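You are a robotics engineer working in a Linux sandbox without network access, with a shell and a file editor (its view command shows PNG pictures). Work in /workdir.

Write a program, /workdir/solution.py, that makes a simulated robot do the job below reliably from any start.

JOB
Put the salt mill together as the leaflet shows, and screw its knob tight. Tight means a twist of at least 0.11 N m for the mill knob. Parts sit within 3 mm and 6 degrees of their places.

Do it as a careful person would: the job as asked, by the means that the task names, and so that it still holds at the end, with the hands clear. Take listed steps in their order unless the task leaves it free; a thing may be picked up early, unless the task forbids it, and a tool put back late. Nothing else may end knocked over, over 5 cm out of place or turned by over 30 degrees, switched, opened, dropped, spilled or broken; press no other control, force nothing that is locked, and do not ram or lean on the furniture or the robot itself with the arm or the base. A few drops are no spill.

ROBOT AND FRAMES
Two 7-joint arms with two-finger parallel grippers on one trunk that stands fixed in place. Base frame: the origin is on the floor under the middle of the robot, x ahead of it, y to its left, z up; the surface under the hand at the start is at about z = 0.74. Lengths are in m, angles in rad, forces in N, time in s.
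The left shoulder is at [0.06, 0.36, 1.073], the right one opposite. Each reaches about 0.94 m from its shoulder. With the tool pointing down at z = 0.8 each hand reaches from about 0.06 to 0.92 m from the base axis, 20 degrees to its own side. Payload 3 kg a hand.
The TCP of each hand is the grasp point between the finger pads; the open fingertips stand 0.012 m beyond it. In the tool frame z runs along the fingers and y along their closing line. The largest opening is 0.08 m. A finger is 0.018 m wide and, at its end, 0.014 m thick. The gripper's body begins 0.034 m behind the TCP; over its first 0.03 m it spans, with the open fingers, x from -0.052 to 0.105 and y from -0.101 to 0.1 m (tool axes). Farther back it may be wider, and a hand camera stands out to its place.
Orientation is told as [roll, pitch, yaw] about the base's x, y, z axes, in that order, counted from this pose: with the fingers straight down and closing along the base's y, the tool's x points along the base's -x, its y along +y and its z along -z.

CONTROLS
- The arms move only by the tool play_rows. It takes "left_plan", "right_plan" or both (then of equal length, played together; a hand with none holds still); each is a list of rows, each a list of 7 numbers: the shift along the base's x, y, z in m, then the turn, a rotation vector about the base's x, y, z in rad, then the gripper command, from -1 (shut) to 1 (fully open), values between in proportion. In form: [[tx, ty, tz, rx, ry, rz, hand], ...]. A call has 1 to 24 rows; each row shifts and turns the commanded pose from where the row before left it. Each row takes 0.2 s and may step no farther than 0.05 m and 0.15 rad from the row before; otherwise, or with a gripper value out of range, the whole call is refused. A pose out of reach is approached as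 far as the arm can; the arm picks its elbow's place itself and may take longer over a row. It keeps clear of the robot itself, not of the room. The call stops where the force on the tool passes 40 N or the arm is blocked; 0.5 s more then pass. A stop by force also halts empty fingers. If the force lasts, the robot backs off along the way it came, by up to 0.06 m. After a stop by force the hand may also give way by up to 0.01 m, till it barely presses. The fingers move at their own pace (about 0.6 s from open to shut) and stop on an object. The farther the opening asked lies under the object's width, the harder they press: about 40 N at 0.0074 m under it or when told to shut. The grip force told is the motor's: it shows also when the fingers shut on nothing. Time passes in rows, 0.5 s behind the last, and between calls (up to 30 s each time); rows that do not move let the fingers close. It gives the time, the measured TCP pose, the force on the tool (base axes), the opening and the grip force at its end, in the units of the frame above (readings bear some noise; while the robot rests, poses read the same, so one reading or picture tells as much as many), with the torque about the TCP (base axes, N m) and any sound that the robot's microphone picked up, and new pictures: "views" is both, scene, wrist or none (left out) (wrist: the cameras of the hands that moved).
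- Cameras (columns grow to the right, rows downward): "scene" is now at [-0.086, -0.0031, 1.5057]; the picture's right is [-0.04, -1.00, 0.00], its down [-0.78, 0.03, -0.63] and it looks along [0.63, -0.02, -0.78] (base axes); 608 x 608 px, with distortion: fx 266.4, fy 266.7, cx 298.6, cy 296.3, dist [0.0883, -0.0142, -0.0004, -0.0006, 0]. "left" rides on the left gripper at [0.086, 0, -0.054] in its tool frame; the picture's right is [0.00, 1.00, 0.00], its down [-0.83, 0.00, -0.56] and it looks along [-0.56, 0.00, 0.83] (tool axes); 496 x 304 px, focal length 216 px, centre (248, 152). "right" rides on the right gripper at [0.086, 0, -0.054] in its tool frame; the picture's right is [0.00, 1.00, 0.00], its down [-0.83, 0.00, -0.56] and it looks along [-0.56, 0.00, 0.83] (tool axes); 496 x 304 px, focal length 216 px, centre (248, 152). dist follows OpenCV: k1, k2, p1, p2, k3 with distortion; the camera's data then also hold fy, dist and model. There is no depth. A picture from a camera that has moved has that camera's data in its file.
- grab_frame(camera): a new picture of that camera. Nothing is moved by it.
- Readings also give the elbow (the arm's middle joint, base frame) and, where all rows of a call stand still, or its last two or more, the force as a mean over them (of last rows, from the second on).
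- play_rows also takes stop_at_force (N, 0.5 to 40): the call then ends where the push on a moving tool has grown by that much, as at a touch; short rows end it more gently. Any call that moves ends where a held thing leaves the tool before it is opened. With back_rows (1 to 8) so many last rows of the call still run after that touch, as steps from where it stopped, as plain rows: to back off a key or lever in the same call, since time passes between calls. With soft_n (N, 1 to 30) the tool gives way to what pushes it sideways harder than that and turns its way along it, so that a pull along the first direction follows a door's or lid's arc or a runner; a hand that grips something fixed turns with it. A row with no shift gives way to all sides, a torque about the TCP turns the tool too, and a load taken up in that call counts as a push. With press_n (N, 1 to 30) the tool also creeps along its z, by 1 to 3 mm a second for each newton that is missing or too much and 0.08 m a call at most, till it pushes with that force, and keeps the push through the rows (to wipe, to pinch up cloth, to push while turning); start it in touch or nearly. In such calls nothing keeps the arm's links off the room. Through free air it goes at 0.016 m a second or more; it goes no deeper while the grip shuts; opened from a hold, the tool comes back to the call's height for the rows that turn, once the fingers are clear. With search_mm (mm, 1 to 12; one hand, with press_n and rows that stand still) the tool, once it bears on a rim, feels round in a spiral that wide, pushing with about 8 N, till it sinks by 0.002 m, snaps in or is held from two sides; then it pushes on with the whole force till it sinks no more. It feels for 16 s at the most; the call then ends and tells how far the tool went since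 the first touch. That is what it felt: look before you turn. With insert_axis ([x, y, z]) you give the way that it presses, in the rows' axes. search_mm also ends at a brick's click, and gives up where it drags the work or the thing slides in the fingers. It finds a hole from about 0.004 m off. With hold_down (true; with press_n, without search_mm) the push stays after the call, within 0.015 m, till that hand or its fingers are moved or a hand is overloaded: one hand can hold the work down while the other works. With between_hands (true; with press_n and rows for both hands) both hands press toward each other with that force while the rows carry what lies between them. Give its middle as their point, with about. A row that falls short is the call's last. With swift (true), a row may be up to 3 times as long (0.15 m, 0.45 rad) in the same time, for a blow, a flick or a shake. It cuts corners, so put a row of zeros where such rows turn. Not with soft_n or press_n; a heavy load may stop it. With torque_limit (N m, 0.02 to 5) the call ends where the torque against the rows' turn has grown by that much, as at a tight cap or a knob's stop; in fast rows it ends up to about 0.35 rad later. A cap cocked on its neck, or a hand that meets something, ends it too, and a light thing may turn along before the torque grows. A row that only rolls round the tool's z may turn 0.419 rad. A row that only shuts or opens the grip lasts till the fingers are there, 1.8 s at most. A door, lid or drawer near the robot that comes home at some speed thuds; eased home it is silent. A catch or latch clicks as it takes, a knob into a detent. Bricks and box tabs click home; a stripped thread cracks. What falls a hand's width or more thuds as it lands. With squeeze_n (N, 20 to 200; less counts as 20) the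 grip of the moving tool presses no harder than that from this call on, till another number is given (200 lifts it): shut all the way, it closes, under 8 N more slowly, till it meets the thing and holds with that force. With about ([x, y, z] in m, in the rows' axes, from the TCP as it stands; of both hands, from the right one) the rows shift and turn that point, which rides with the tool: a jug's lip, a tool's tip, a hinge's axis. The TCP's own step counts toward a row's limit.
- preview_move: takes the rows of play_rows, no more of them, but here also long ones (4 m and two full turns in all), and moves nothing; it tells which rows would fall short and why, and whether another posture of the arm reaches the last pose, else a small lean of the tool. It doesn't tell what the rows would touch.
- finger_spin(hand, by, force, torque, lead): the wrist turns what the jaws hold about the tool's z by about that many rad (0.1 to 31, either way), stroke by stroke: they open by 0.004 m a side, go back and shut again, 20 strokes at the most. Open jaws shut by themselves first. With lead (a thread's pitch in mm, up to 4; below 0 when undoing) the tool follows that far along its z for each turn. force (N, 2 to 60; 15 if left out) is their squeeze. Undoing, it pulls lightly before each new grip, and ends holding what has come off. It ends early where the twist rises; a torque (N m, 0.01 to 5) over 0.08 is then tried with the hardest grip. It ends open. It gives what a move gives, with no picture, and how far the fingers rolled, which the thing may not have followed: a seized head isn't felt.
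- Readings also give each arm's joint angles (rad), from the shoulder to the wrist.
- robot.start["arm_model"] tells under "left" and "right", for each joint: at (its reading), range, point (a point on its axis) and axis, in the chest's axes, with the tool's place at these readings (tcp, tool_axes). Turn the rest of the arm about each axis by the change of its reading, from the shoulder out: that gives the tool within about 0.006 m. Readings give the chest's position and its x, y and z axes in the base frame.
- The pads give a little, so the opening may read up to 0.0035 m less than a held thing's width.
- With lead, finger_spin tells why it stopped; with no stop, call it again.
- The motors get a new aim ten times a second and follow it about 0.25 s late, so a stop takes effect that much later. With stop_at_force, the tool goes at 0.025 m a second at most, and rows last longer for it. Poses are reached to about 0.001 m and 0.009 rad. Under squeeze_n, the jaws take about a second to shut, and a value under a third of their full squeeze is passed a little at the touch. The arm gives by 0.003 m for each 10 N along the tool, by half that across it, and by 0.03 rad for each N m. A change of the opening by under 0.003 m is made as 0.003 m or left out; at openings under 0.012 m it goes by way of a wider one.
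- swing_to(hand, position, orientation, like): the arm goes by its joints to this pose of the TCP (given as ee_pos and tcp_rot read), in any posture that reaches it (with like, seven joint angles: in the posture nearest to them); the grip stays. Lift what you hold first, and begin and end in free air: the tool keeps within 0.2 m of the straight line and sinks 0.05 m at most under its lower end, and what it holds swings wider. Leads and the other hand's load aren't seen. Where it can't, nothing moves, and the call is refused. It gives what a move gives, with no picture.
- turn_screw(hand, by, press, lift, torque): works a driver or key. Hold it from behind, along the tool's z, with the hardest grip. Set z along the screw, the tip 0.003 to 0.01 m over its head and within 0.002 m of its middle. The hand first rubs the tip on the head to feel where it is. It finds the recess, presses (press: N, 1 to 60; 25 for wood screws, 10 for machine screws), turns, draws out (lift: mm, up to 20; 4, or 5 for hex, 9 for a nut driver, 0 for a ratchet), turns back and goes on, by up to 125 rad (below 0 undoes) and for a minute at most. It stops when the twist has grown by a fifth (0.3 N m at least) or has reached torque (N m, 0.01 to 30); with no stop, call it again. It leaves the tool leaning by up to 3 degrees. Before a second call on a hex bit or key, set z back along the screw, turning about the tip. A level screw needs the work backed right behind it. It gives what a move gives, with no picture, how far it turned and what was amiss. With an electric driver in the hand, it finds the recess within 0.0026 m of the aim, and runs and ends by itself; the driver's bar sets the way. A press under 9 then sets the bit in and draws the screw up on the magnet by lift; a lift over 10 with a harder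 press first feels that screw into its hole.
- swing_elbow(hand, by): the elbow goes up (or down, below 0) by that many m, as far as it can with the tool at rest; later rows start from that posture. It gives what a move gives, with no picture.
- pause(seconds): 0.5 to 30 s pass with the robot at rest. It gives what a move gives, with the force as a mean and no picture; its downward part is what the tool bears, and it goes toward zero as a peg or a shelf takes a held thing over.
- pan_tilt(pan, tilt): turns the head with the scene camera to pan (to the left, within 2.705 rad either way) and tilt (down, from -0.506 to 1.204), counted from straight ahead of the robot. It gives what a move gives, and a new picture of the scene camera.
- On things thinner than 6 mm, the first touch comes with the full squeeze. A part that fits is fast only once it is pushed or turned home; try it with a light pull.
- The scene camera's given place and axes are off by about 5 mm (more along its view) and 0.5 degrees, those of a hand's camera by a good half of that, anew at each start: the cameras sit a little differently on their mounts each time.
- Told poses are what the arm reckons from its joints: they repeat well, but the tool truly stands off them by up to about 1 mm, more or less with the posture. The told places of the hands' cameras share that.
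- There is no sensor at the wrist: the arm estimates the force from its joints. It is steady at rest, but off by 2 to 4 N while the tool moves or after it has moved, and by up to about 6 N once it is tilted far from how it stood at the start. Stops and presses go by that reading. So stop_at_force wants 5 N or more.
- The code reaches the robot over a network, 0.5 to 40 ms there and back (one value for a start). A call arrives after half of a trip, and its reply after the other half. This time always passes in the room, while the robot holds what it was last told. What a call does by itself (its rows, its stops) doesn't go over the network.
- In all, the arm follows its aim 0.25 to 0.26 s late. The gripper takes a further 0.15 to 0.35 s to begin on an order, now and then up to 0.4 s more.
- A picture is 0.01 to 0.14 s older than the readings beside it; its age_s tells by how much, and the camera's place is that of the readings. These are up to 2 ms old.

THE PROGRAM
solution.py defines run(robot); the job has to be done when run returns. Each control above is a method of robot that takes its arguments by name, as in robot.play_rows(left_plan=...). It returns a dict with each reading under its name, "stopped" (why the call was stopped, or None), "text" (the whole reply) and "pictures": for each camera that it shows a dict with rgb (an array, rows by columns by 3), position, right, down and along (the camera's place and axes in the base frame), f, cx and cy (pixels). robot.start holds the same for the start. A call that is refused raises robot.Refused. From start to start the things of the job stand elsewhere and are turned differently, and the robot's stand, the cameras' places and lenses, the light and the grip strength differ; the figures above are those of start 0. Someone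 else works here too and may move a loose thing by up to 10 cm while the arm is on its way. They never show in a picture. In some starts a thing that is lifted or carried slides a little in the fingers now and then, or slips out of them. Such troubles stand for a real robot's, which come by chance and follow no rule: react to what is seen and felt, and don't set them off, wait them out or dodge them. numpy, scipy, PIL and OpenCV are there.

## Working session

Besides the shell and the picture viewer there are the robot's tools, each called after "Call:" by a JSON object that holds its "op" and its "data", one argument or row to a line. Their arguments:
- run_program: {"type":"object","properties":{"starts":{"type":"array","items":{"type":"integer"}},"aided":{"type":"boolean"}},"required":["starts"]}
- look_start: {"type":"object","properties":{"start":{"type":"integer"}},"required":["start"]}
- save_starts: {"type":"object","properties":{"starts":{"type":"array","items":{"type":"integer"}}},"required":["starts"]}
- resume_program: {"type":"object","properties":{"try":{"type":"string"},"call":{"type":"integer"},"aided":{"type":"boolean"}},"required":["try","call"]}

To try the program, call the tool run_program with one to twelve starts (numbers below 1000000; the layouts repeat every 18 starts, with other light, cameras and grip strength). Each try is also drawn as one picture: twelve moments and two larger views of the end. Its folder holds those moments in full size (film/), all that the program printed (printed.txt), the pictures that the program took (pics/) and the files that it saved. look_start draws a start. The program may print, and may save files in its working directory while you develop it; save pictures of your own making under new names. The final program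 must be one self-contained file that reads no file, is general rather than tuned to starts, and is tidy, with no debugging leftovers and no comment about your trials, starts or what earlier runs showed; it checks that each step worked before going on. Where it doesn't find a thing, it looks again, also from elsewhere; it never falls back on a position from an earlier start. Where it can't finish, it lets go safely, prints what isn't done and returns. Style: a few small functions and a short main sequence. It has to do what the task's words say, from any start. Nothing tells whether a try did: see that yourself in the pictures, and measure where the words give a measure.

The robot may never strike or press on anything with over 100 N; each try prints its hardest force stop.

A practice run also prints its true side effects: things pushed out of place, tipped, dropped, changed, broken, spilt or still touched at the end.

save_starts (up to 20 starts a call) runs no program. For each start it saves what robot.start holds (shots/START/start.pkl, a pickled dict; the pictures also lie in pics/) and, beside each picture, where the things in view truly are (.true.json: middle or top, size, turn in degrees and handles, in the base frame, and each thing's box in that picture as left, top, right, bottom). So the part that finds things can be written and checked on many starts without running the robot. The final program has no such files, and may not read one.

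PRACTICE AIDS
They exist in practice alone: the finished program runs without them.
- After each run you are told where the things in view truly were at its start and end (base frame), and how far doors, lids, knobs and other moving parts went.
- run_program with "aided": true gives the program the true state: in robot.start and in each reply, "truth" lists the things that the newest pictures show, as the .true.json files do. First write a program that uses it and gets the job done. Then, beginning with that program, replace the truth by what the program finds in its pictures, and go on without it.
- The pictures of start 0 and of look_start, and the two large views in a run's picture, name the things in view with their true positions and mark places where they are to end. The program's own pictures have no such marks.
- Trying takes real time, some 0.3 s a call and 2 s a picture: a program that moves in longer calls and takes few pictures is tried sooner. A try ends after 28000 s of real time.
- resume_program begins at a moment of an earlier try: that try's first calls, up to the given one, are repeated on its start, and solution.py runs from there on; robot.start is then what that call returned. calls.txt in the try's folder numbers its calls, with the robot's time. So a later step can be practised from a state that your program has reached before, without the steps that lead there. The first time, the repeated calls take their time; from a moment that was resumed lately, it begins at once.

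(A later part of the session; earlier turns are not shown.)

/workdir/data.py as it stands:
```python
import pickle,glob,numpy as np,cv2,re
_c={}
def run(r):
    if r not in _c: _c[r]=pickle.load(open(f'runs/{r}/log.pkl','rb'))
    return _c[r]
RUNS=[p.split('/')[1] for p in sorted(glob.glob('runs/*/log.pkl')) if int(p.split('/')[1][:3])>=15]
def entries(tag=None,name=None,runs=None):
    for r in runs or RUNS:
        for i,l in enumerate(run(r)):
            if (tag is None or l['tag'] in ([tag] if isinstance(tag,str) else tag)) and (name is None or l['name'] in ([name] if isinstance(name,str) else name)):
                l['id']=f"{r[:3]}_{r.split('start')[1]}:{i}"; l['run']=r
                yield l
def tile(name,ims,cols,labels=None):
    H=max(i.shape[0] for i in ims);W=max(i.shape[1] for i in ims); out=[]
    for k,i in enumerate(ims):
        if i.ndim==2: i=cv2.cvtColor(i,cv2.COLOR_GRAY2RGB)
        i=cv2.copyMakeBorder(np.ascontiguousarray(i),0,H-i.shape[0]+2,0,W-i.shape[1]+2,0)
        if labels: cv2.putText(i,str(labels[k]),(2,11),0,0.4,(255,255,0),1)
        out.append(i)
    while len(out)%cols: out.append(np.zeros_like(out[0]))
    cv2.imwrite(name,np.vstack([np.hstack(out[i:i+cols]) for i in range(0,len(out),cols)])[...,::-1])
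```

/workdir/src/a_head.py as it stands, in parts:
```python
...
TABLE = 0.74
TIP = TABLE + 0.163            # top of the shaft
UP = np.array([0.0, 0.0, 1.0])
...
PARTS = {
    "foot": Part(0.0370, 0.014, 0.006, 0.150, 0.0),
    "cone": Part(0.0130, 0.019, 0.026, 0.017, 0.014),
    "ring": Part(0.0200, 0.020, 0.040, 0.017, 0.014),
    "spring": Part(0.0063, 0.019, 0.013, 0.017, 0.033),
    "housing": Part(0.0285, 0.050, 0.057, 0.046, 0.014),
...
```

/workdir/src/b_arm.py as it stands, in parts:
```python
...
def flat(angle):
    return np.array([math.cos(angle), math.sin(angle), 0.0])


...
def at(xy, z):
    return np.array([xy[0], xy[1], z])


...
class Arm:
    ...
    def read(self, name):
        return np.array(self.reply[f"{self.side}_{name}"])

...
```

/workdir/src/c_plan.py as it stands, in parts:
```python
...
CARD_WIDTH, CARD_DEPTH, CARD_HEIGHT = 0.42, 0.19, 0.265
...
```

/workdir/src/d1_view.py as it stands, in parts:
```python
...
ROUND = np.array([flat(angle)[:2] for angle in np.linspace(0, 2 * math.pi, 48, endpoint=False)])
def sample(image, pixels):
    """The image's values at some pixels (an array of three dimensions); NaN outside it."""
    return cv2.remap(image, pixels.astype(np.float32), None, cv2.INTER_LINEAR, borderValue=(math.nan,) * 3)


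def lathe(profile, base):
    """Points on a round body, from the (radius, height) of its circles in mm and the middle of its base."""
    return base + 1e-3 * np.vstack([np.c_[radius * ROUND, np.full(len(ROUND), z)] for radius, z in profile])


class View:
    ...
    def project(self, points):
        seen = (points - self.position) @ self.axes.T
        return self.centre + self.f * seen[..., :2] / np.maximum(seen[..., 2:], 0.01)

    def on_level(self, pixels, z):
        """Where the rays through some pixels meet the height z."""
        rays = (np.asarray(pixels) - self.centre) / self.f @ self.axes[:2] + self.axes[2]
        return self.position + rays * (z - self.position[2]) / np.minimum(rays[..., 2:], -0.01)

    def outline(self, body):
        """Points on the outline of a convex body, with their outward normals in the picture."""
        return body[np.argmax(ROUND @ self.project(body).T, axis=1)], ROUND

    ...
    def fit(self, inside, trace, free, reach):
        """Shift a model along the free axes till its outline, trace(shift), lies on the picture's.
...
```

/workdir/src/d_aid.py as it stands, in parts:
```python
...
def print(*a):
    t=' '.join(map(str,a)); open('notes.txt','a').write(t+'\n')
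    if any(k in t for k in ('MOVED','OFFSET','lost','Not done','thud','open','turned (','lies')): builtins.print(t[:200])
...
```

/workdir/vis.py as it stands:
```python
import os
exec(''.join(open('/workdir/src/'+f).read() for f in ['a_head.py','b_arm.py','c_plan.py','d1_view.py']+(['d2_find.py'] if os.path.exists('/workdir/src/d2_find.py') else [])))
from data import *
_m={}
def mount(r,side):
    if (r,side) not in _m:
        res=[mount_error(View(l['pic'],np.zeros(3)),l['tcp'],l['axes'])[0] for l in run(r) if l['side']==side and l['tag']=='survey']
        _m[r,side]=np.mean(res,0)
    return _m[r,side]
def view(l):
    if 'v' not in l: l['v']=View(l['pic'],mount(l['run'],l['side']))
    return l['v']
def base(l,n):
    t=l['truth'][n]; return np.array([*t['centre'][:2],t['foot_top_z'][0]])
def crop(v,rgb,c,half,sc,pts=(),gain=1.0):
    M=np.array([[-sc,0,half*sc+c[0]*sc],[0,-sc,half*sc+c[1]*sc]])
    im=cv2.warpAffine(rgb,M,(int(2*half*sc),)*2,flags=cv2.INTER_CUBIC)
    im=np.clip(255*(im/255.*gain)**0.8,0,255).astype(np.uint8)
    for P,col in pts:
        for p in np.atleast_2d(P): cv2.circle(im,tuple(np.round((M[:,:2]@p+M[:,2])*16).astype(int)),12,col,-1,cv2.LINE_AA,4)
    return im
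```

View /workdir/v/a.png

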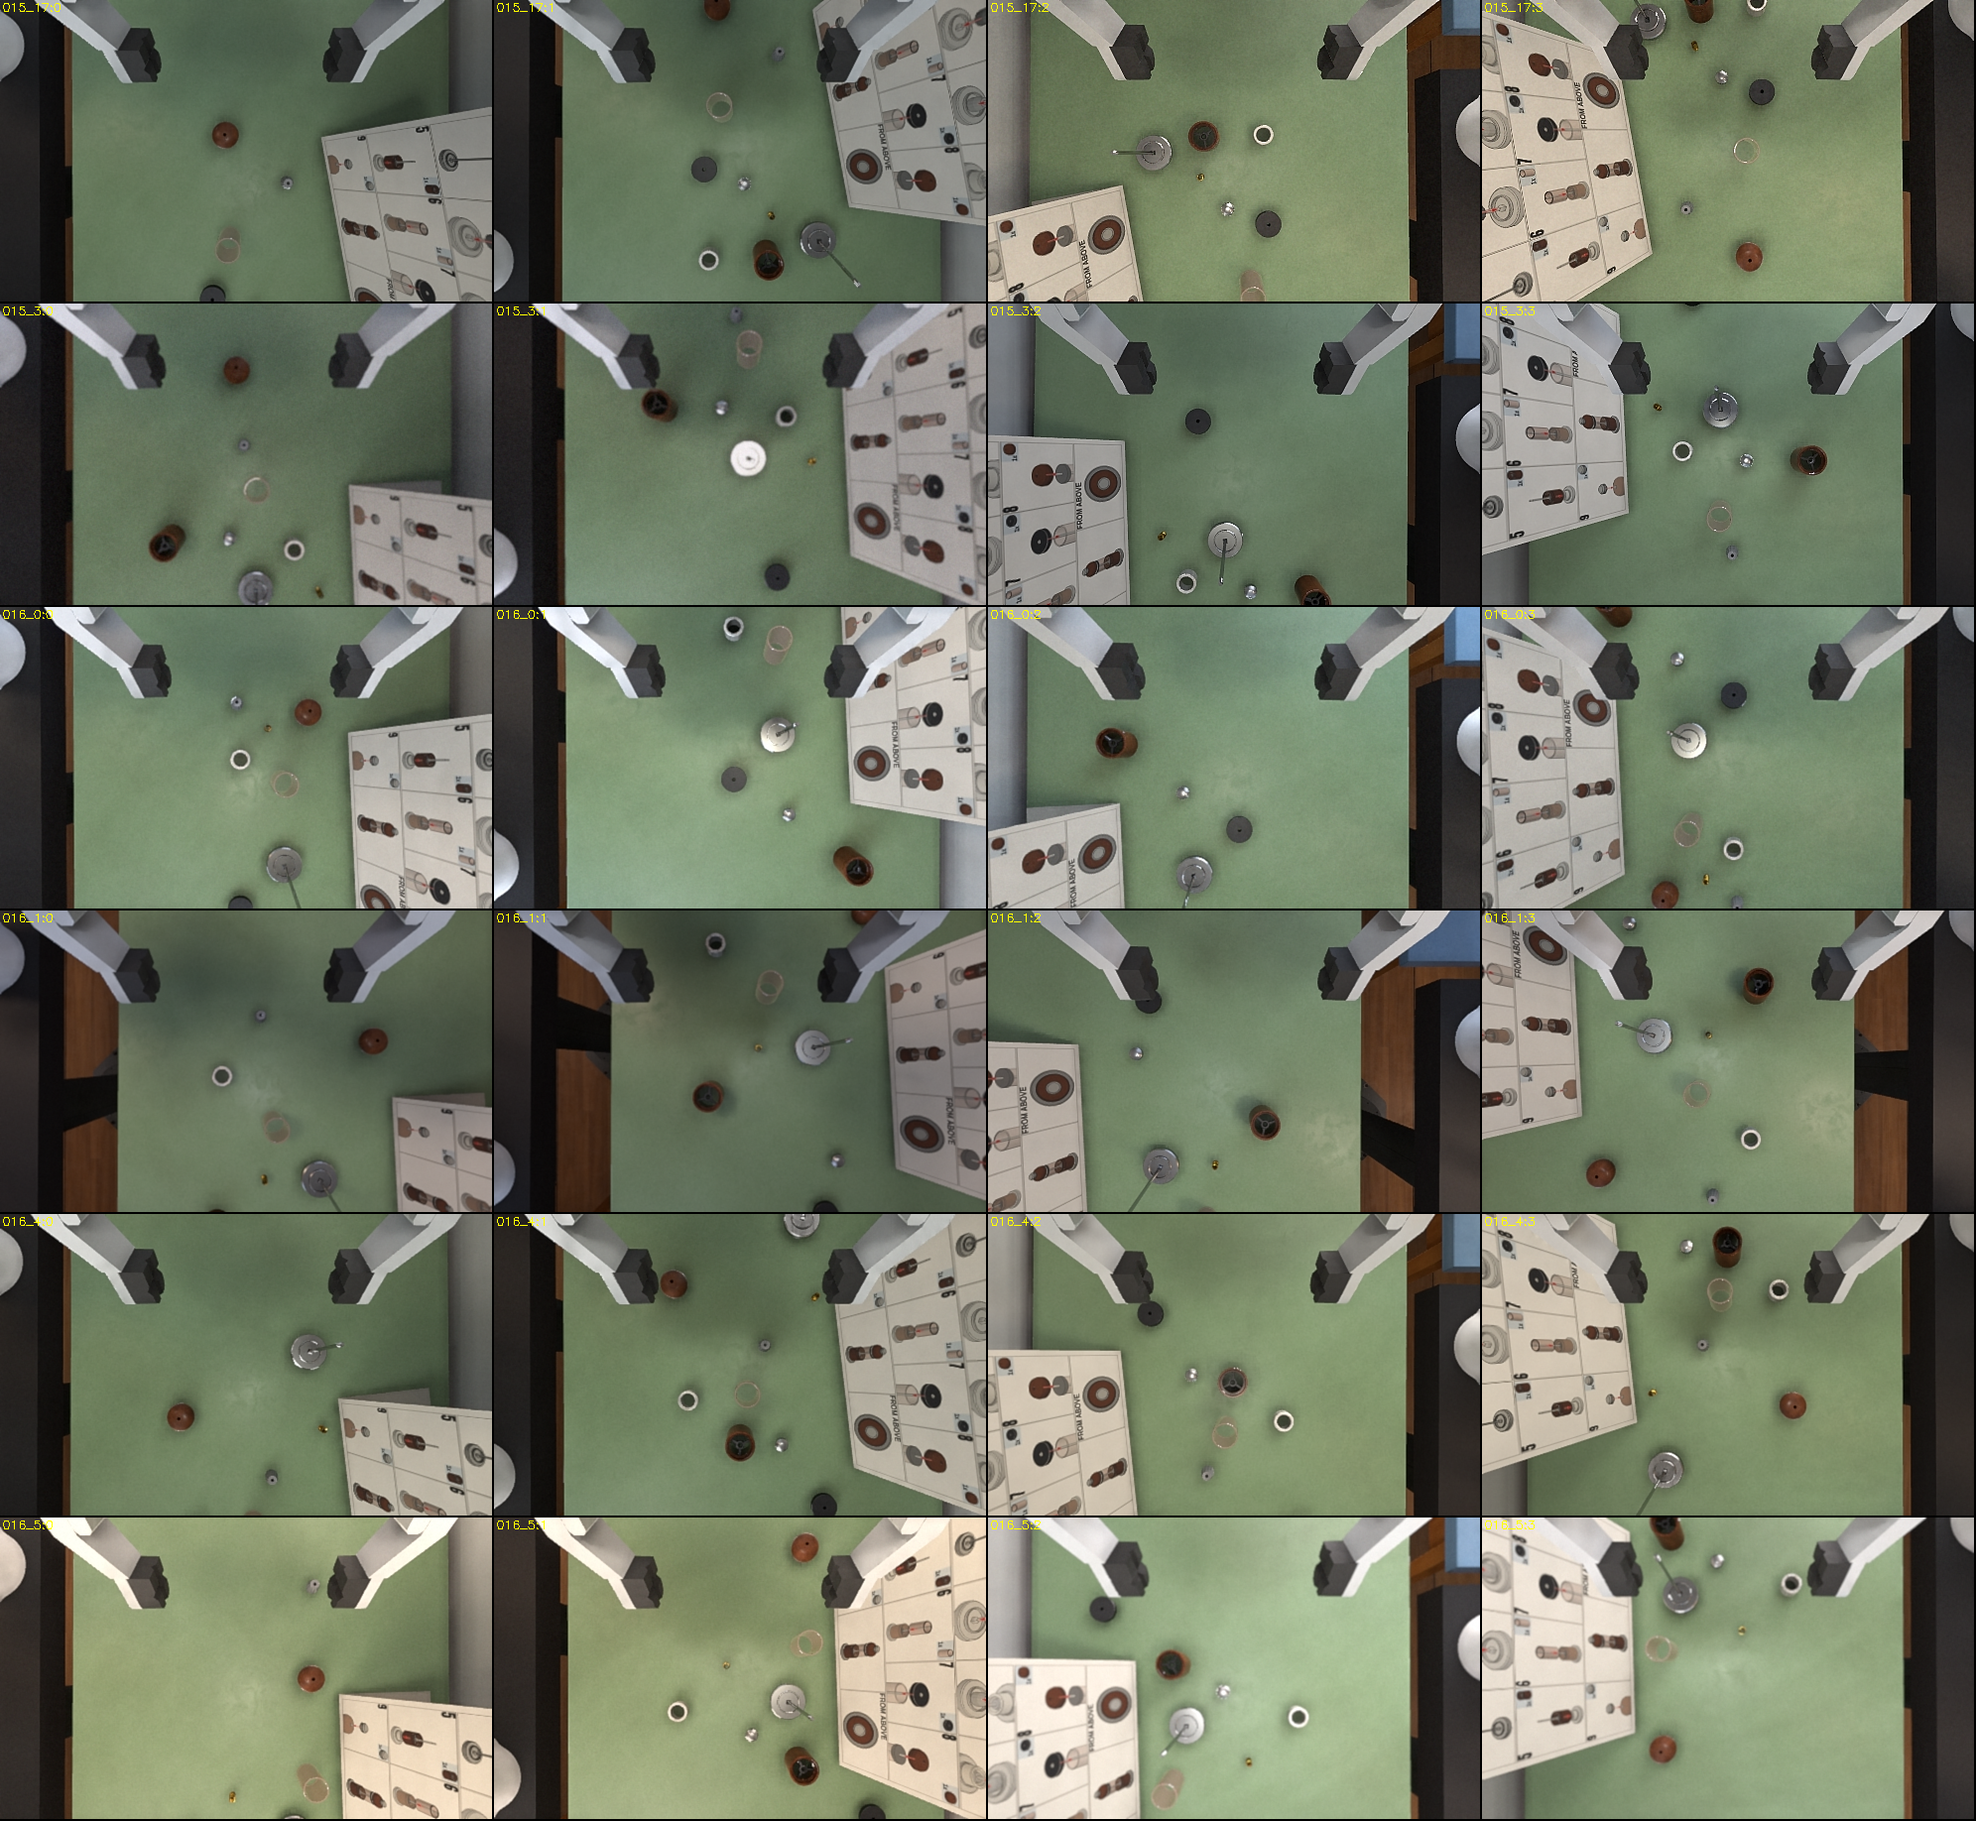

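```bash
cd /workdir && cat > t_k.py <<'EOF'
from vis import *
ims=[];lab=[]
for n in ('cone','knob'):
    k=0
    for l in entries(['survey','high']):
        if l['tag']=='high' and l['name']!=n: continue
        if n not in l['seen']: continue
        v=view(l); b=base(l,n)
        if b[2]>0.7405: continue
        c=v.project(b+0.012*UP)
        if not(10<c[0]<486 and 10<c[1]<294): continue
        ims.append(crop(v,l['pic']['rgb'],c,14,3.5)); lab.append(l['id'][4:])
    while len(ims)%18: ims.append(np.zeros((5,5,3),np.uint8)); lab.append('')
tile('v/a.png',ims,18,lab)
EOF
python t_k.py
```

```text
(no output)
```

View /workdir/v/a.png

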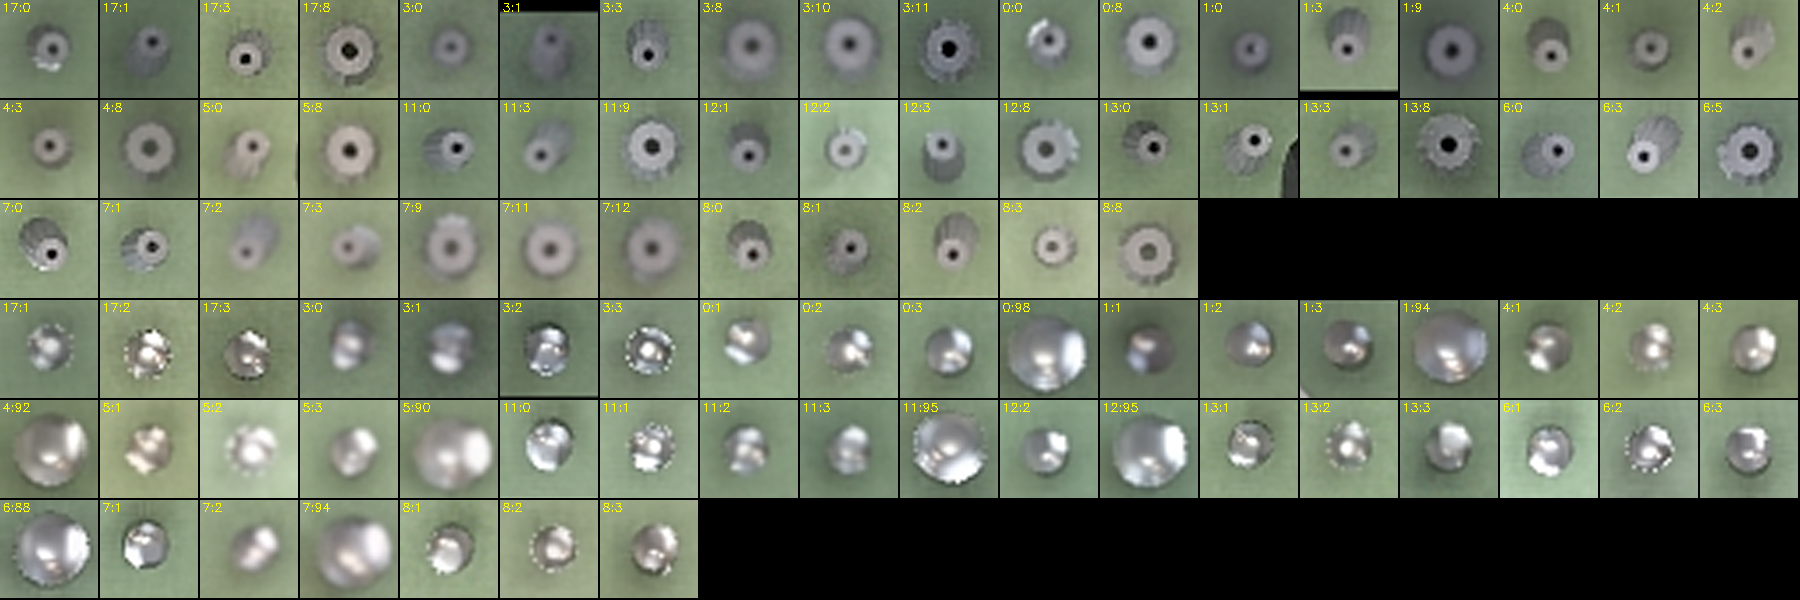

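```bash
cd /workdir && cat > src/d2_find.py <<'EOF'


# ---------------------------------------------------------------- finding things

# Ranges of redder, bluer and brighter than the table.
GREY = (0.08, 0.22), (0.14, 0.32)
BROWN = (0.30, 0.90), (-0.35, 0.15), (-1.5, 0.0)

# The circles (radius, height in mm) that make a part's outline, and its colour. Chrome flanks mirror the table.
Look = namedtuple("Look", "profile colour")
LOOKS = {
    "foot": Look([(36.3, 11)], (*GREY, (-1.0, 1.5))),
    "cone": Look([(12.8, 1), (10, 18)], (*GREY, (-0.5, 0.5))),
    "ring": Look([(19.5, 0.5), (19.9, 19.6)], (*GREY, (-0.2, 1.2))),
    "spring": Look([(6.1, 0.8), (6.2, 18.4)], ((0.08, 0.6), (-1.5, -0.1), (-1.2, 0.6))),
    "housing": Look([(28.5, 0.5), (28.5, 49.3)], BROWN),
    "barrel": Look([(23.3, 0.5), (23.7, 60)], ((0.07, 0.3), (0.0, 0.14), (-0.2, 0.3))),
    "plate": Look([(21, 1), (26.3, 7), (26.5, 14)], (*GREY, (-1.6, -0.3))),
    "head": Look([(25, 1.5), (27.8, 10.7), (26.6, 17.5), (23.6, 22.2)], BROWN),
    "knob": Look([(13, 12.9), (11, 15.9)], (*GREY, (-0.5, 1.5))),
}


def likeness(view, colour):
    """For each pixel, from 0 to 1, how well it has a colour."""
    low, high = np.array(colour, np.float32).T
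    off = np.maximum(low - view.colour, view.colour - high) / np.float32([0.06, 0.06, 0.25])
    return np.clip(1 - off, 0, 1).prod(axis=2)


def grid(*spans):
    """All combinations of some ranges, each given as (first, last, step)."""
    axes = np.meshgrid(*(np.arange(first, last + step / 2, step) for first, last, step in spans))
    return np.column_stack([axis.ravel() for axis in axes])


def outline_scores(view, like, profile, places):
    """For each place on the table, the share of a round body's outline with its colour in and the table outside."""
    radii, heights = 1e-3 * np.array(profile, float).T
    ways = np.c_[ROUND[::2], np.zeros(len(ROUND[::2]))]
    bases = np.c_[places, np.full(len(places), TABLE)]
    reach = ((bases - view.position) @ ways.T)[..., None] + radii
    circle = np.argmax(reach / np.maximum(view.position[2] - TABLE - heights, 0.01), axis=2)[..., None]
    rim = bases[:, None] + radii[circle] * ways + heights[circle] * UP
    inside, outside = sample(like, view.project(rim - 0.0025 * ways)), sample(view.solid, view.project(rim + 0.004 * ways))
    return np.nan_to_num(inside * (1 - outside)).mean(axis=1)


def top_scores(view, like, name, places):
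    """Tell look-alikes apart by their tops: the cone has a dark bore, the knob none; the housing is open."""
    tops = np.c_[places, np.full(len(places), TABLE + PARTS[name].height)][:, None]
    circle = np.c_[ROUND[::4], np.zeros(len(ROUND[::4]))]
    if name in ("housing", "head"):
        closed = sample(like, view.project(tops + 0.012 * circle)).mean(axis=1)
        return np.clip(2 * closed - 0.5 if name == "head" else 1.8 - 1.5 * closed, 0, 1)
    if name in ("cone", "knob"):
        light = view.colour[..., 2].copy()
        bore = np.percentile(sample(light, view.project(tops + 0.007 * circle)), 25, axis=1)
        bore -= sample(light, view.project(tops))[:, 0]
        return np.clip(0.5 + 5 * bore if name == "cone" else 1 - 5 * bore, 0, 1)
    return 1.0


def candidates(view, name, places, profile=None):
    """How well a part shows at each of some places."""
    like = view.solid if profile else likeness(view, LOOKS[name].colour)
    near = cv2.dilate(cv2.blur(like, (3, 3)), np.ones((5, 5)))
    radius, z = 1e-3 * np.array((profile or LOOKS[name].profile)[-1])
    rim = np.c_[places, np.full(len(places), TABLE + z)][:, None] + 0.9 * radius * np.c_[ROUND[::12], np.zeros(4)]
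    likely = np.concatenate([np.nan_to_num(sample(near, view.project(part))).sum(axis=1) > 2.2
                             for part in np.array_split(rim, 8)])
    places = places[likely][:30000]
    if not len(places):
        return np.zeros(0), places
    scores = outline_scores(view, like, profile or LOOKS[name].profile, places) * top_scores(view, like, name, places)
    return np.nan_to_num(scores), places
EOF
cat > t_s.py <<'EOF'
from vis import *
import time,collections
G=grid((0.3,0.96,0.0025),(-0.62,0.5,0.0025))
T=collections.defaultdict(list);F=collections.defaultdict(list)
for r in RUNS:
    best=collections.defaultdict(list); t0=time.time()
    for l in list(entries('survey',None,[r]))[:4]:
        v=view(l); truth=list(entries('survey',None,[r]))[3]['truth']
        for n in PARTS:
            s,p=candidates(v,n,G)
            if not len(s): best[n].append((0,0,'')); continue
            d=np.linalg.norm(p-truth[n]['centre'][:2],axis=1)
            good=s[d<0.008].max(initial=0); bad=np.where(d>0.02,s,0); k=bad.argmax()
            who=min(PARTS,key=lambda m:np.linalg.norm(p[k]-truth[m]['centre'][:2]))
            if np.linalg.norm(p[k]-truth[who]['centre'][:2])>0.04: who='?'
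            best[n].append((good,bad[k],who))
    print(r,f'{time.time()-t0:.1f}s',' | '.join(f"{n} {max(b[0] for b in best[n]):.2f}/{max(b[1:] for b in best[n])[0]:.2f}{max(b[1:] for b in best[n])[1][:2]}" for n in PARTS))
EOF
python t_s.py
```

```text
015_start17 2.3s foot 0.92/0.33? | cone 0.98/0.61kn | ring 0.94/0.37? | spring 1.00/0.34ho | housing 0.78/0.11he | barrel 0.98/0.31ri | plate 0.72/0.32? | head 0.93/0.19ho | knob 0.94/0.82co
015_start3 2.2s foot 0.96/0.33? | cone 0.92/0.42kn | ring 0.97/0.36? | spring 0.99/0.33ho | housing 0.46/0.10he | barrel 1.00/0.46ri | plate 0.74/0.33? | head 0.69/0.24ho | knob 0.93/0.81co
016_start0 2.2s foot 0.92/0.35? | cone 0.96/0.61kn | ring 0.95/0.36fo | spring 0.97/0.34ho | housing 0.75/0.11he | barrel 1.00/0.49ri | plate 0.77/0.35? | head 0.85/0.25ho | knob 0.94/0.68co
016_start1 2.0s foot 0.94/0.33? | cone 0.93/0.52kn | ring 0.92/0.39? | spring 1.00/0.34? | housing 0.57/0.11he | barrel 1.00/0.42ri | plate 0.54/0.33? | head 0.77/0.17? | knob 0.92/0.69co
016_start4 2.2s foot 0.90/0.32? | cone 0.93/0.61kn | ring 0.97/0.37? | spring 1.00/0.32ho | housing 0.63/0.10he | barrel 1.00/0.42ho | plate 0.52/0.33? | head 0.86/0.15ho | knob 0.95/0.82co
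016_start5 2.3s foot 0.96/0.34? | cone 0.96/0.56kn | ring 0.89/0.37fo | spring 0.98/0.34ho | housing 0.62/0.10he | barrel 1.00/0.40ri | plate 0.49/0.31fo | head 0.83/0.23ho | knob 0.92/0.78co
017_start11 2.1s foot 0.98/0.32? | cone 0.95/0.73kn | ring 0.95/0.37? | spring 1.00/0.33ho | housing 0.60/0.11he | barrel 1.00/0.42ri | plate 0.64/0.33? | head 0.91/0.19ho | knob 0.94/0.76co
017_start12 2.2s foot 0.92/0.35? | cone 0.90/0.61kn | ring 0.92/0.37fo | spring 0.99/0.35ho | housing 0.66/0.13he | barrel 0.99/0.53fo | plate 0.66/0.33? | head 0.87/0.17ho | knob 0.87/0.77co
017_start13 2.1s foot 0.94/0.34? | cone 0.99/0.35kn | ring 0.96/0.38? | spring 0.99/0.36ho | housing 0.65/0.10he | barrel 1.00/0.35ri | plate 0.76/0.33? | head 0.87/0.13ho | knob 0.90/0.80co
017_start6 2.0s foot 0.94/0.33? | cone 0.97/0.67kn | ring 0.92/0.36? | spring 0.98/0.34ho | housing 0.67/0.11he | barrel 1.00/0.37ri | plate 0.69/0.34? | head 0.92/0.23ho | knob 0.91/0.87co
017_start7 2.1s foot 0.95/0.31? | cone 0.86/0.54kn | ring 0.96/0.38? | spring 0.99/0.33? | housing 0.86/0.11he | barrel 0.98/0.55fo | plate 0.66/0.31? | head 0.91/0.36ho | knob 0.94/0.84co
017_start8 2.2s foot 0.97/0.32? | cone 0.91/0.37ri | ring 0.97/0.37? | spring 1.00/0.35he | housing 0.48/0.12he | barrel 0.98/0.36ri | plate 0.58/0.33? | head 0.91/0.13ho | knob 0.92/0.75co
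```

```bash
cd /workdir && cat > t_k.py <<'EOF'
from vis import *
ims=[];lab=[]
for n in ('housing','plate','head'):
  for l in list(entries(['survey']))[2::4][:9]:
    v=view(l); b=base(l,n); c=v.project(b+0.012*UP)
    like=likeness(v,LOOKS[n].colour)
    ims.append(np.vstack([crop(v,l['pic']['rgb'],c,24,3.5),crop(v,(255*np.dstack([like,v.solid,0*like])).astype(np.uint8),c,24,3.5)])); lab.append(l['id'][4:])
tile('v/a.png',ims,9,lab)
EOF
python t_k.py
```

```text
(no output)
```

View /workdir/v/a.png

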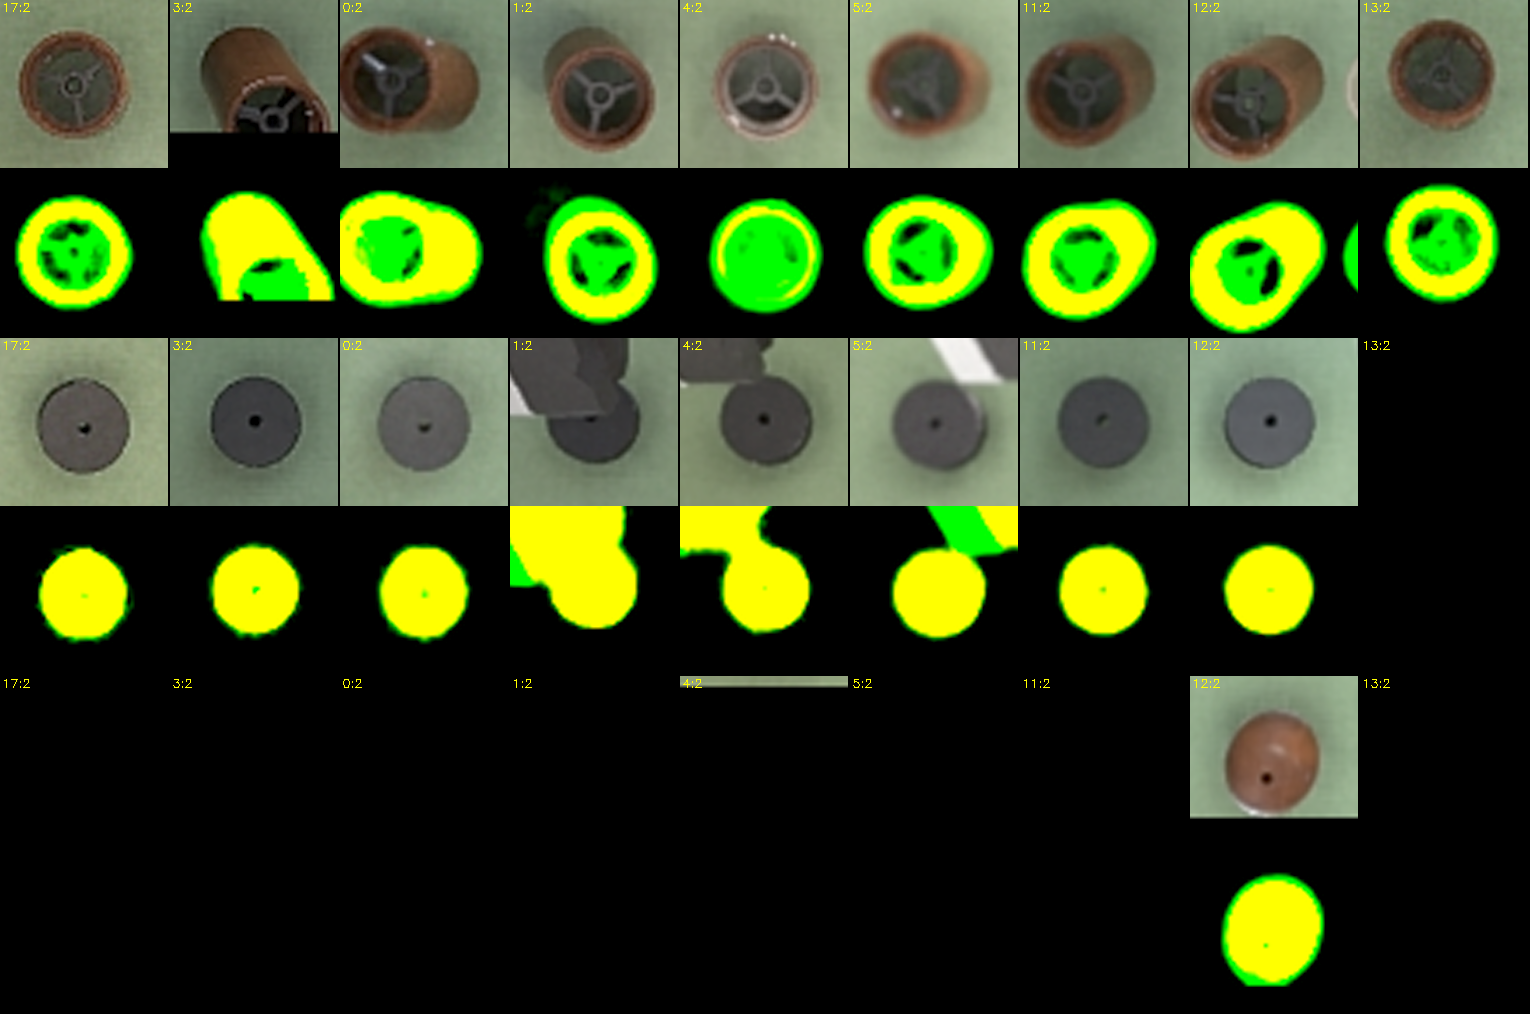

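```bash
cd /workdir && cat > src/d2_find.py <<'EOF'


# ---------------------------------------------------------------- finding things

# Ranges of redder, bluer and brighter than the table.
GREY = (0.08, 0.22), (0.14, 0.32)
BROWN = (0.22, 0.90), (-0.35, 0.17), (-1.5, 0.1)

# The circles (radius, height in mm) that make a part's outline, and its colour. Chrome flanks mirror the table.
Look = namedtuple("Look", "profile colour")
LOOKS = {
    "foot": Look([(36.3, 11)], (*GREY, (-1.0, 1.5))),
    "cone": Look([(12.8, 1), (10, 18)], (*GREY, (-0.5, 0.5))),
    "ring": Look([(19.5, 0.5), (19.9, 19.6)], (*GREY, (-0.2, 1.2))),
    "spring": Look([(6.1, 0.8), (6.2, 18.4)], ((0.08, 0.6), (-1.5, -0.1), (-1.2, 0.6))),
    "housing": Look([(28.5, 0.5), (28.5, 49.3)], BROWN),
    "barrel": Look([(23.3, 0.5), (23.7, 60)], ((0.07, 0.3), (0.0, 0.14), (-0.2, 0.3))),
    "plate": Look([(21, 1), (26.3, 7), (26.5, 14)], (*GREY, (-1.6, -0.25))),
    "head": Look([(25, 1.5), (27.8, 10.7), (26.6, 17.5), (23.6, 22.2)], BROWN),
    "knob": Look([(13, 12.9), (11, 15.9)], (*GREY, (-0.5, 1.5))),
}
TAPER = [(2.6, -11), (2.1, 0)]     # the shiny end of the shaft


def grid(*spans):
    """All combinations of some ranges, each given as (first, last, step)."""
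    axes = np.meshgrid(*(np.arange(first, last + step / 2, step) for first, last, step in spans))
    return np.column_stack([axis.ravel() for axis in axes])


def around(xy, reach, step):
    return grid(*((middle - reach, middle + reach, step) for middle in xy))


def circles(places, z, radius, count):
    """A level circle of points round each place."""
    ways = ROUND[::len(ROUND) // count]
    return np.dstack([places[:, None] + radius * ways, np.full((len(places), count), z)])


def outline_scores(view, like, profile, places):
    """For each place on the table, the share of a body's outline that has its colour within and table without."""
    radii, heights = 1e-3 * np.array(profile, float).T
    bases, ways = circles(places, TABLE, 0, 1), circles(np.zeros((1, 2)), 0, 1, 24)[0]
    reach = ((bases[:, 0] - view.position) @ ways.T)[..., None] + radii
    widest = np.argmax(reach / np.maximum(view.position[2] - TABLE - heights, 0.01), axis=2)[..., None]
    rim = bases + radii[widest] * ways + heights[widest] * UP
    within = view.at(like, rim - np.clip(0.2 * radii.max(), 0.0025, 0.004) * ways)
    return np.nan_to_num(within * (1 - view.at(view.solid, rim + 0.004 * ways))).mean(axis=1)


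def top_scores(view, like, name, places):
    """Tell look-alikes apart by their tops: the housing is open, the cone has a dark bore and the knob none."""
    top, light = TABLE + PARTS[name].height, view.colour[..., 2]
    if name in ("housing", "head"):
        closed = view.at(like, circles(places, top, 0.012, 12)).mean(axis=1)
        return np.clip(2 * closed - 0.5 if name == "head" else 1.8 - 1.5 * closed, 0, 1)
    if name in ("cone", "knob"):
        rim = np.percentile(view.at(light, circles(places, top, 0.007, 12)), 25, axis=1)
        bore = rim - view.at(light, circles(places, top, 0.0025 * (name == "knob"), 6)).min(axis=1)
        return np.clip(0.5 + 5 * bore if name == "cone" else 1 - 4 * bore, 0, 1)
    return 1.0


def rate(view, name, profile, places):
    """Those of the places where a part may stand, and from 0 to 1 how well it shows there."""
    like = view.solid if name == "foot" else view.likeness(LOOKS[name].colour)
    radius, z = 1e-3 * np.array(profile[-1])
    near = view.at(cv2.dilate(like, np.ones((5, 5))), circles(places, TABLE + z, 0.85 * radius, 4))
    places = places[np.nansum(near, axis=1) > 2.5]
    if not len(places):
        return places, np.zeros(0)
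    return places, np.nan_to_num(outline_scores(view, like, profile, places) * top_scores(view, like, name, places))


def find_parts(views, profiles, places):
    """Where the parts show best among the places, no two at one spot; the clearest is placed first."""
    sightings = []
    for view, name in itertools.product(views, profiles):
        sightings += [(score, name, xy) for xy, score in zip(*rate(view, name, profiles[name], places)) if score > 0.5]
    found = {}
    for score, name, xy in sorted(sightings, key=lambda sighting: -sighting[0]):
        if name not in found and all(math.dist(xy, found[n]) > PARTS[name].radius + PARTS[n].radius - 0.006 for n in found):
            found[name] = xy; SC[name]=score
    return found
SC={}

def refine(view, profile, xy):
    """The exact place of a body that stands on the table near xy, or None."""
    body = lathe(profile, at(xy, TABLE))
    shift, share = view.fit(view.solid, lambda shift: view.outline(body + shift), np.eye(3)[:2], 5)
    SC['share']=share
    return xy + shift[:2] if share > 0.4 else None


def find_tip(view, xy):
    """The exact place of the shaft's tip near xy, or None."""
    steel = view.likeness((*GREY, (-3, 3))) + np.minimum(view.colour[..., 2], 0)
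    taper, places = lathe(TAPER, at(xy, TIP)), around((0, 0), 0.005, 0.0005)
    points, normals = view.outline(taper)
    pixels = view.project(points + circles(places, 0, 0, 1))
    contrast = np.clip(sample(steel, pixels - 1.5 * normals) - sample(steel, pixels + 2 * normals), -1, 1)
    rough = at(places[np.argmax(np.nan_to_num(contrast).mean(axis=1))], 0)
    shift, share = view.fit(steel, lambda shift: view.outline(taper + rough + shift), np.eye(3)[:2], 2)
    SC['share']=share
    return xy + (rough + shift)[:2] if share > 0.3 else None


def find_card(views):
    """The middle of the leaflet's lower edge and the heading that it leans in, or None."""
    across = np.linspace(-0.5, 0.5, 13)[1:-1] * CARD_WIDTH
    edge = [(0, side, 0, -1, 0) for side in across]
    edge += [(rise * CARD_DEPTH, out * CARD_WIDTH / 2, rise * CARD_HEIGHT, 0, out) for rise in (0.03, 0.1, 0.17) for out in (1, -1)]
    back, side, z, out_back, out_side = np.array(edge).T

    def solid(view, cards, margin):
        x, y, cos, sin = (column[:, None] for column in (*cards.T[:2], np.cos(cards[:, 2]), np.sin(cards[:, 2])))
        b, s = back + margin * out_back, side + margin * out_side
        return view.at(view.solid, np.dstack([x + b * cos - s * sin, y + b * sin + s * cos, 0 * b + 0 * x + TABLE + z]))

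    cards = grid((0.6, 1.05, 0.015), (-0.45, 0.45, 0.02), (-0.42, 0.42, 0.07))
    for margin in (0.02, 0.008, 0.004):
        steps = [solid(view, cards, -margin) * (1 - solid(view, cards, margin)) for view in views]
        scores = np.nan_to_num(steps).mean(axis=(0, 2))
        card = cards[scores.argmax()]
        cards = card + margin * grid((-1, 1, 0.2), (-1, 1, 0.2), (-4, 4, 0.8))
    SC['card']=scores.max()
    return card if scores.max() > 0.25 else None


def find_front(views):
    """The x from which on the table is seen bare in front of the robot."""
    xs = np.arange(0.15, 0.6, 0.005)
    points = np.array([[(x, y, TABLE) for y in np.linspace(-0.2, 0.2, 21)] for x in xs])
    bare = np.nanmean(np.hstack([1 - view.at(view.solid, points) for view in views]), axis=1)
    return xs[np.argmax(bare > 0.6)]
EOF
python - <<'EOF'
s=open('/workdir/src/d1_view.py').read()
s=s.replace('''    return cv2.remap(image, pixels.astype(np.float32), None, cv2.INTER_LINEAR, borderValue=(math.nan,) * 3)
''','''    pieces = np.array_split(pixels.astype(np.float32), len(pixels) // 30000 + 1)
    return np.concatenate([cv2.remap(image, piece, None, cv2.INTER_LINEAR, borderValue=(math.nan,) * 3)
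                           for piece in pieces])
''')
s=s.replace('''    def on_level(self, pixels, z):
        """Where the rays through some pixels meet the height z."""
        rays = (np.asarray(pixels) - self.centre) / self.f @ self.axes[:2] + self.axes[2]
        return self.position + rays * (z - self.position[2]) / np.minimum(rays[..., 2:], -0.01)
''','''    def at(self, image, points):
        return sample(image, self.project(points))

    def likeness(self, colour):
        """For each pixel, from 0 to 1, how well it lies in the ranges of a colour."""
        low, high = np.float32(colour).T
        off = np.maximum(low - self.colour, self.colour - high) / np.float32([0.06, 0.06, 0.25])
        return np.clip(1 - off, 0, 1).prod(axis=2)
''')
open('/workdir/src/d1_view.py','w').write(s)
EOF
cat > t_s.py <<'EOF'
from vis import *
import time,collections
G=grid((0.3,0.96,0.0025),(-0.62,0.5,0.0025))
for r in RUNS:
    t0=time.time(); L=list(entries('survey',None,[r]))[:4]; V=[view(l) for l in L]; truth=L[3]['truth']
    f=find_parts(V,{n:LOOKS[n].profile for n in PARTS},G); t1=time.time()
    card=find_card(V); tc=None
    for l in run(r):
        if 'card' in l['truth']:
            a=math.radians(l['truth']['card']['yaw']+90); tc=np.r_[np.array(l['truth']['card']['centre'][:2])-0.0965*flat(a)[:2],a]
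    print(r,f'{t1-t0:.1f}s {time.time()-t1:.1f}s',' '.join(f"{n[:3]} {SC[n]:.2f}/{1e3*math.dist(f[n],truth[n]['centre'][:2]):.0f}" if n in f else n+' MISSING' for n in PARTS),'card',round(SC['card'],2),(card-tc).round(3) if tc is not None else card,'front',find_front(V).round(3))
EOF
python t_s.py
```

```text
015_start17 2.6s 0.2s foo 0.93/2 con 0.98/1 rin 0.98/4 spr 1.00/5 hou 0.99/4 bar 0.99/2 pla 0.96/0 hea 0.96/1 kno 0.94/1 card 0.65 [0.001 0.004 0.013] front 0.235
015_start3 2.6s 0.2s foo 0.97/1 con 0.93/1 rin 0.99/2 spr 0.99/2 hou 0.85/1 bar 1.00/1 pla 0.97/1 hea 0.87/2 kno 0.93/2 card 0.62 [-0.001 -0.    -0.011] front 0.235
016_start0 2.5s 0.2s foo 0.94/6 con 0.96/5 rin 0.96/2 spr 0.97/2 hou 0.98/4 bar 1.00/3 pla 0.97/2 hea 0.93/4 kno 0.95/1 card 0.61 [-0.     0.004 -0.002] front 0.235
016_start1 2.3s 0.2s foo 0.95/4 con 0.93/2 rin 0.97/4 spr 1.00/4 hou 0.99/2 bar 1.00/1 pla 0.61/6 hea 0.96/3 kno 0.92/3 card 0.63 [ 0.001 -0.004  0.002] front 0.335
016_start4 2.5s 0.2s foo 0.90/3 con 0.94/3 rin 0.99/1 spr 1.00/1 hou 0.96/1 bar 1.00/1 pla 0.83/2 hea 0.95/1 kno 0.96/3 card 0.61 [-0.    -0.005  0.003] front 0.235
016_start5 2.6s 0.2s foo 0.97/2 con 0.97/1 rin 0.98/1 spr 0.98/3 hou 0.98/1 bar 1.00/3 pla 0.83/3 hea 0.93/2 kno 0.87/2 card 0.59 [-0.001 -0.002 -0.009] front 0.235
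017_start11 2.3s 0.2s foo 0.99/2 con 0.95/2 rin 0.97/2 spr 1.00/2 hou 0.99/3 bar 1.00/2 pla 0.93/2 hea 0.96/2 kno 0.95/1 card 0.62 [ 0.002 -0.001 -0.002] front 0.285
017_start12 2.5s 0.2s foo 0.98/1 con 0.91/2 rin 0.95/2 spr 0.99/3 hou 0.95/6 bar 1.00/2 pla 0.95/3 hea 0.94/1 kno 0.72/0 card 0.56 [0.002 0.008 0.003] front 0.235
017_start13 2.5s 0.2s foo 0.96/4 con 0.99/3 rin 0.99/2 spr 0.99/3 hou 0.98/1 bar 1.00/1 pla 0.98/2 hea 0.94/2 kno 0.91/2 card 0.59 [ 0.    -0.001  0.003] front 0.235
017_start6 2.3s 0.2s foo 0.97/2 con 0.97/2 rin 0.98/2 spr 0.98/2 hou 0.96/4 bar 1.00/1 pla 0.98/1 hea 0.96/1 kno 0.92/1 card 0.61 [ 0.001 -0.002 -0.003] front 0.285
017_start7 2.3s 0.2s foo 0.96/0 con 0.87/2 rin 0.99/1 spr 0.99/2 hou 0.98/2 bar 0.99/3 pla 0.95/2 hea 0.99/2 kno 0.94/5 card 0.65 [-0.001  0.001  0.   ] front 0.33
017_start8 2.5s 0.2s foo 0.98/1 con 0.91/2 rin 1.00/4 spr 1.00/1 hou 0.88/3 bar 0.99/1 pla 0.95/4 hea 0.99/3 kno 0.91/1 card 0.57 [-0.001 -0.005 -0.003] front 0.235
```

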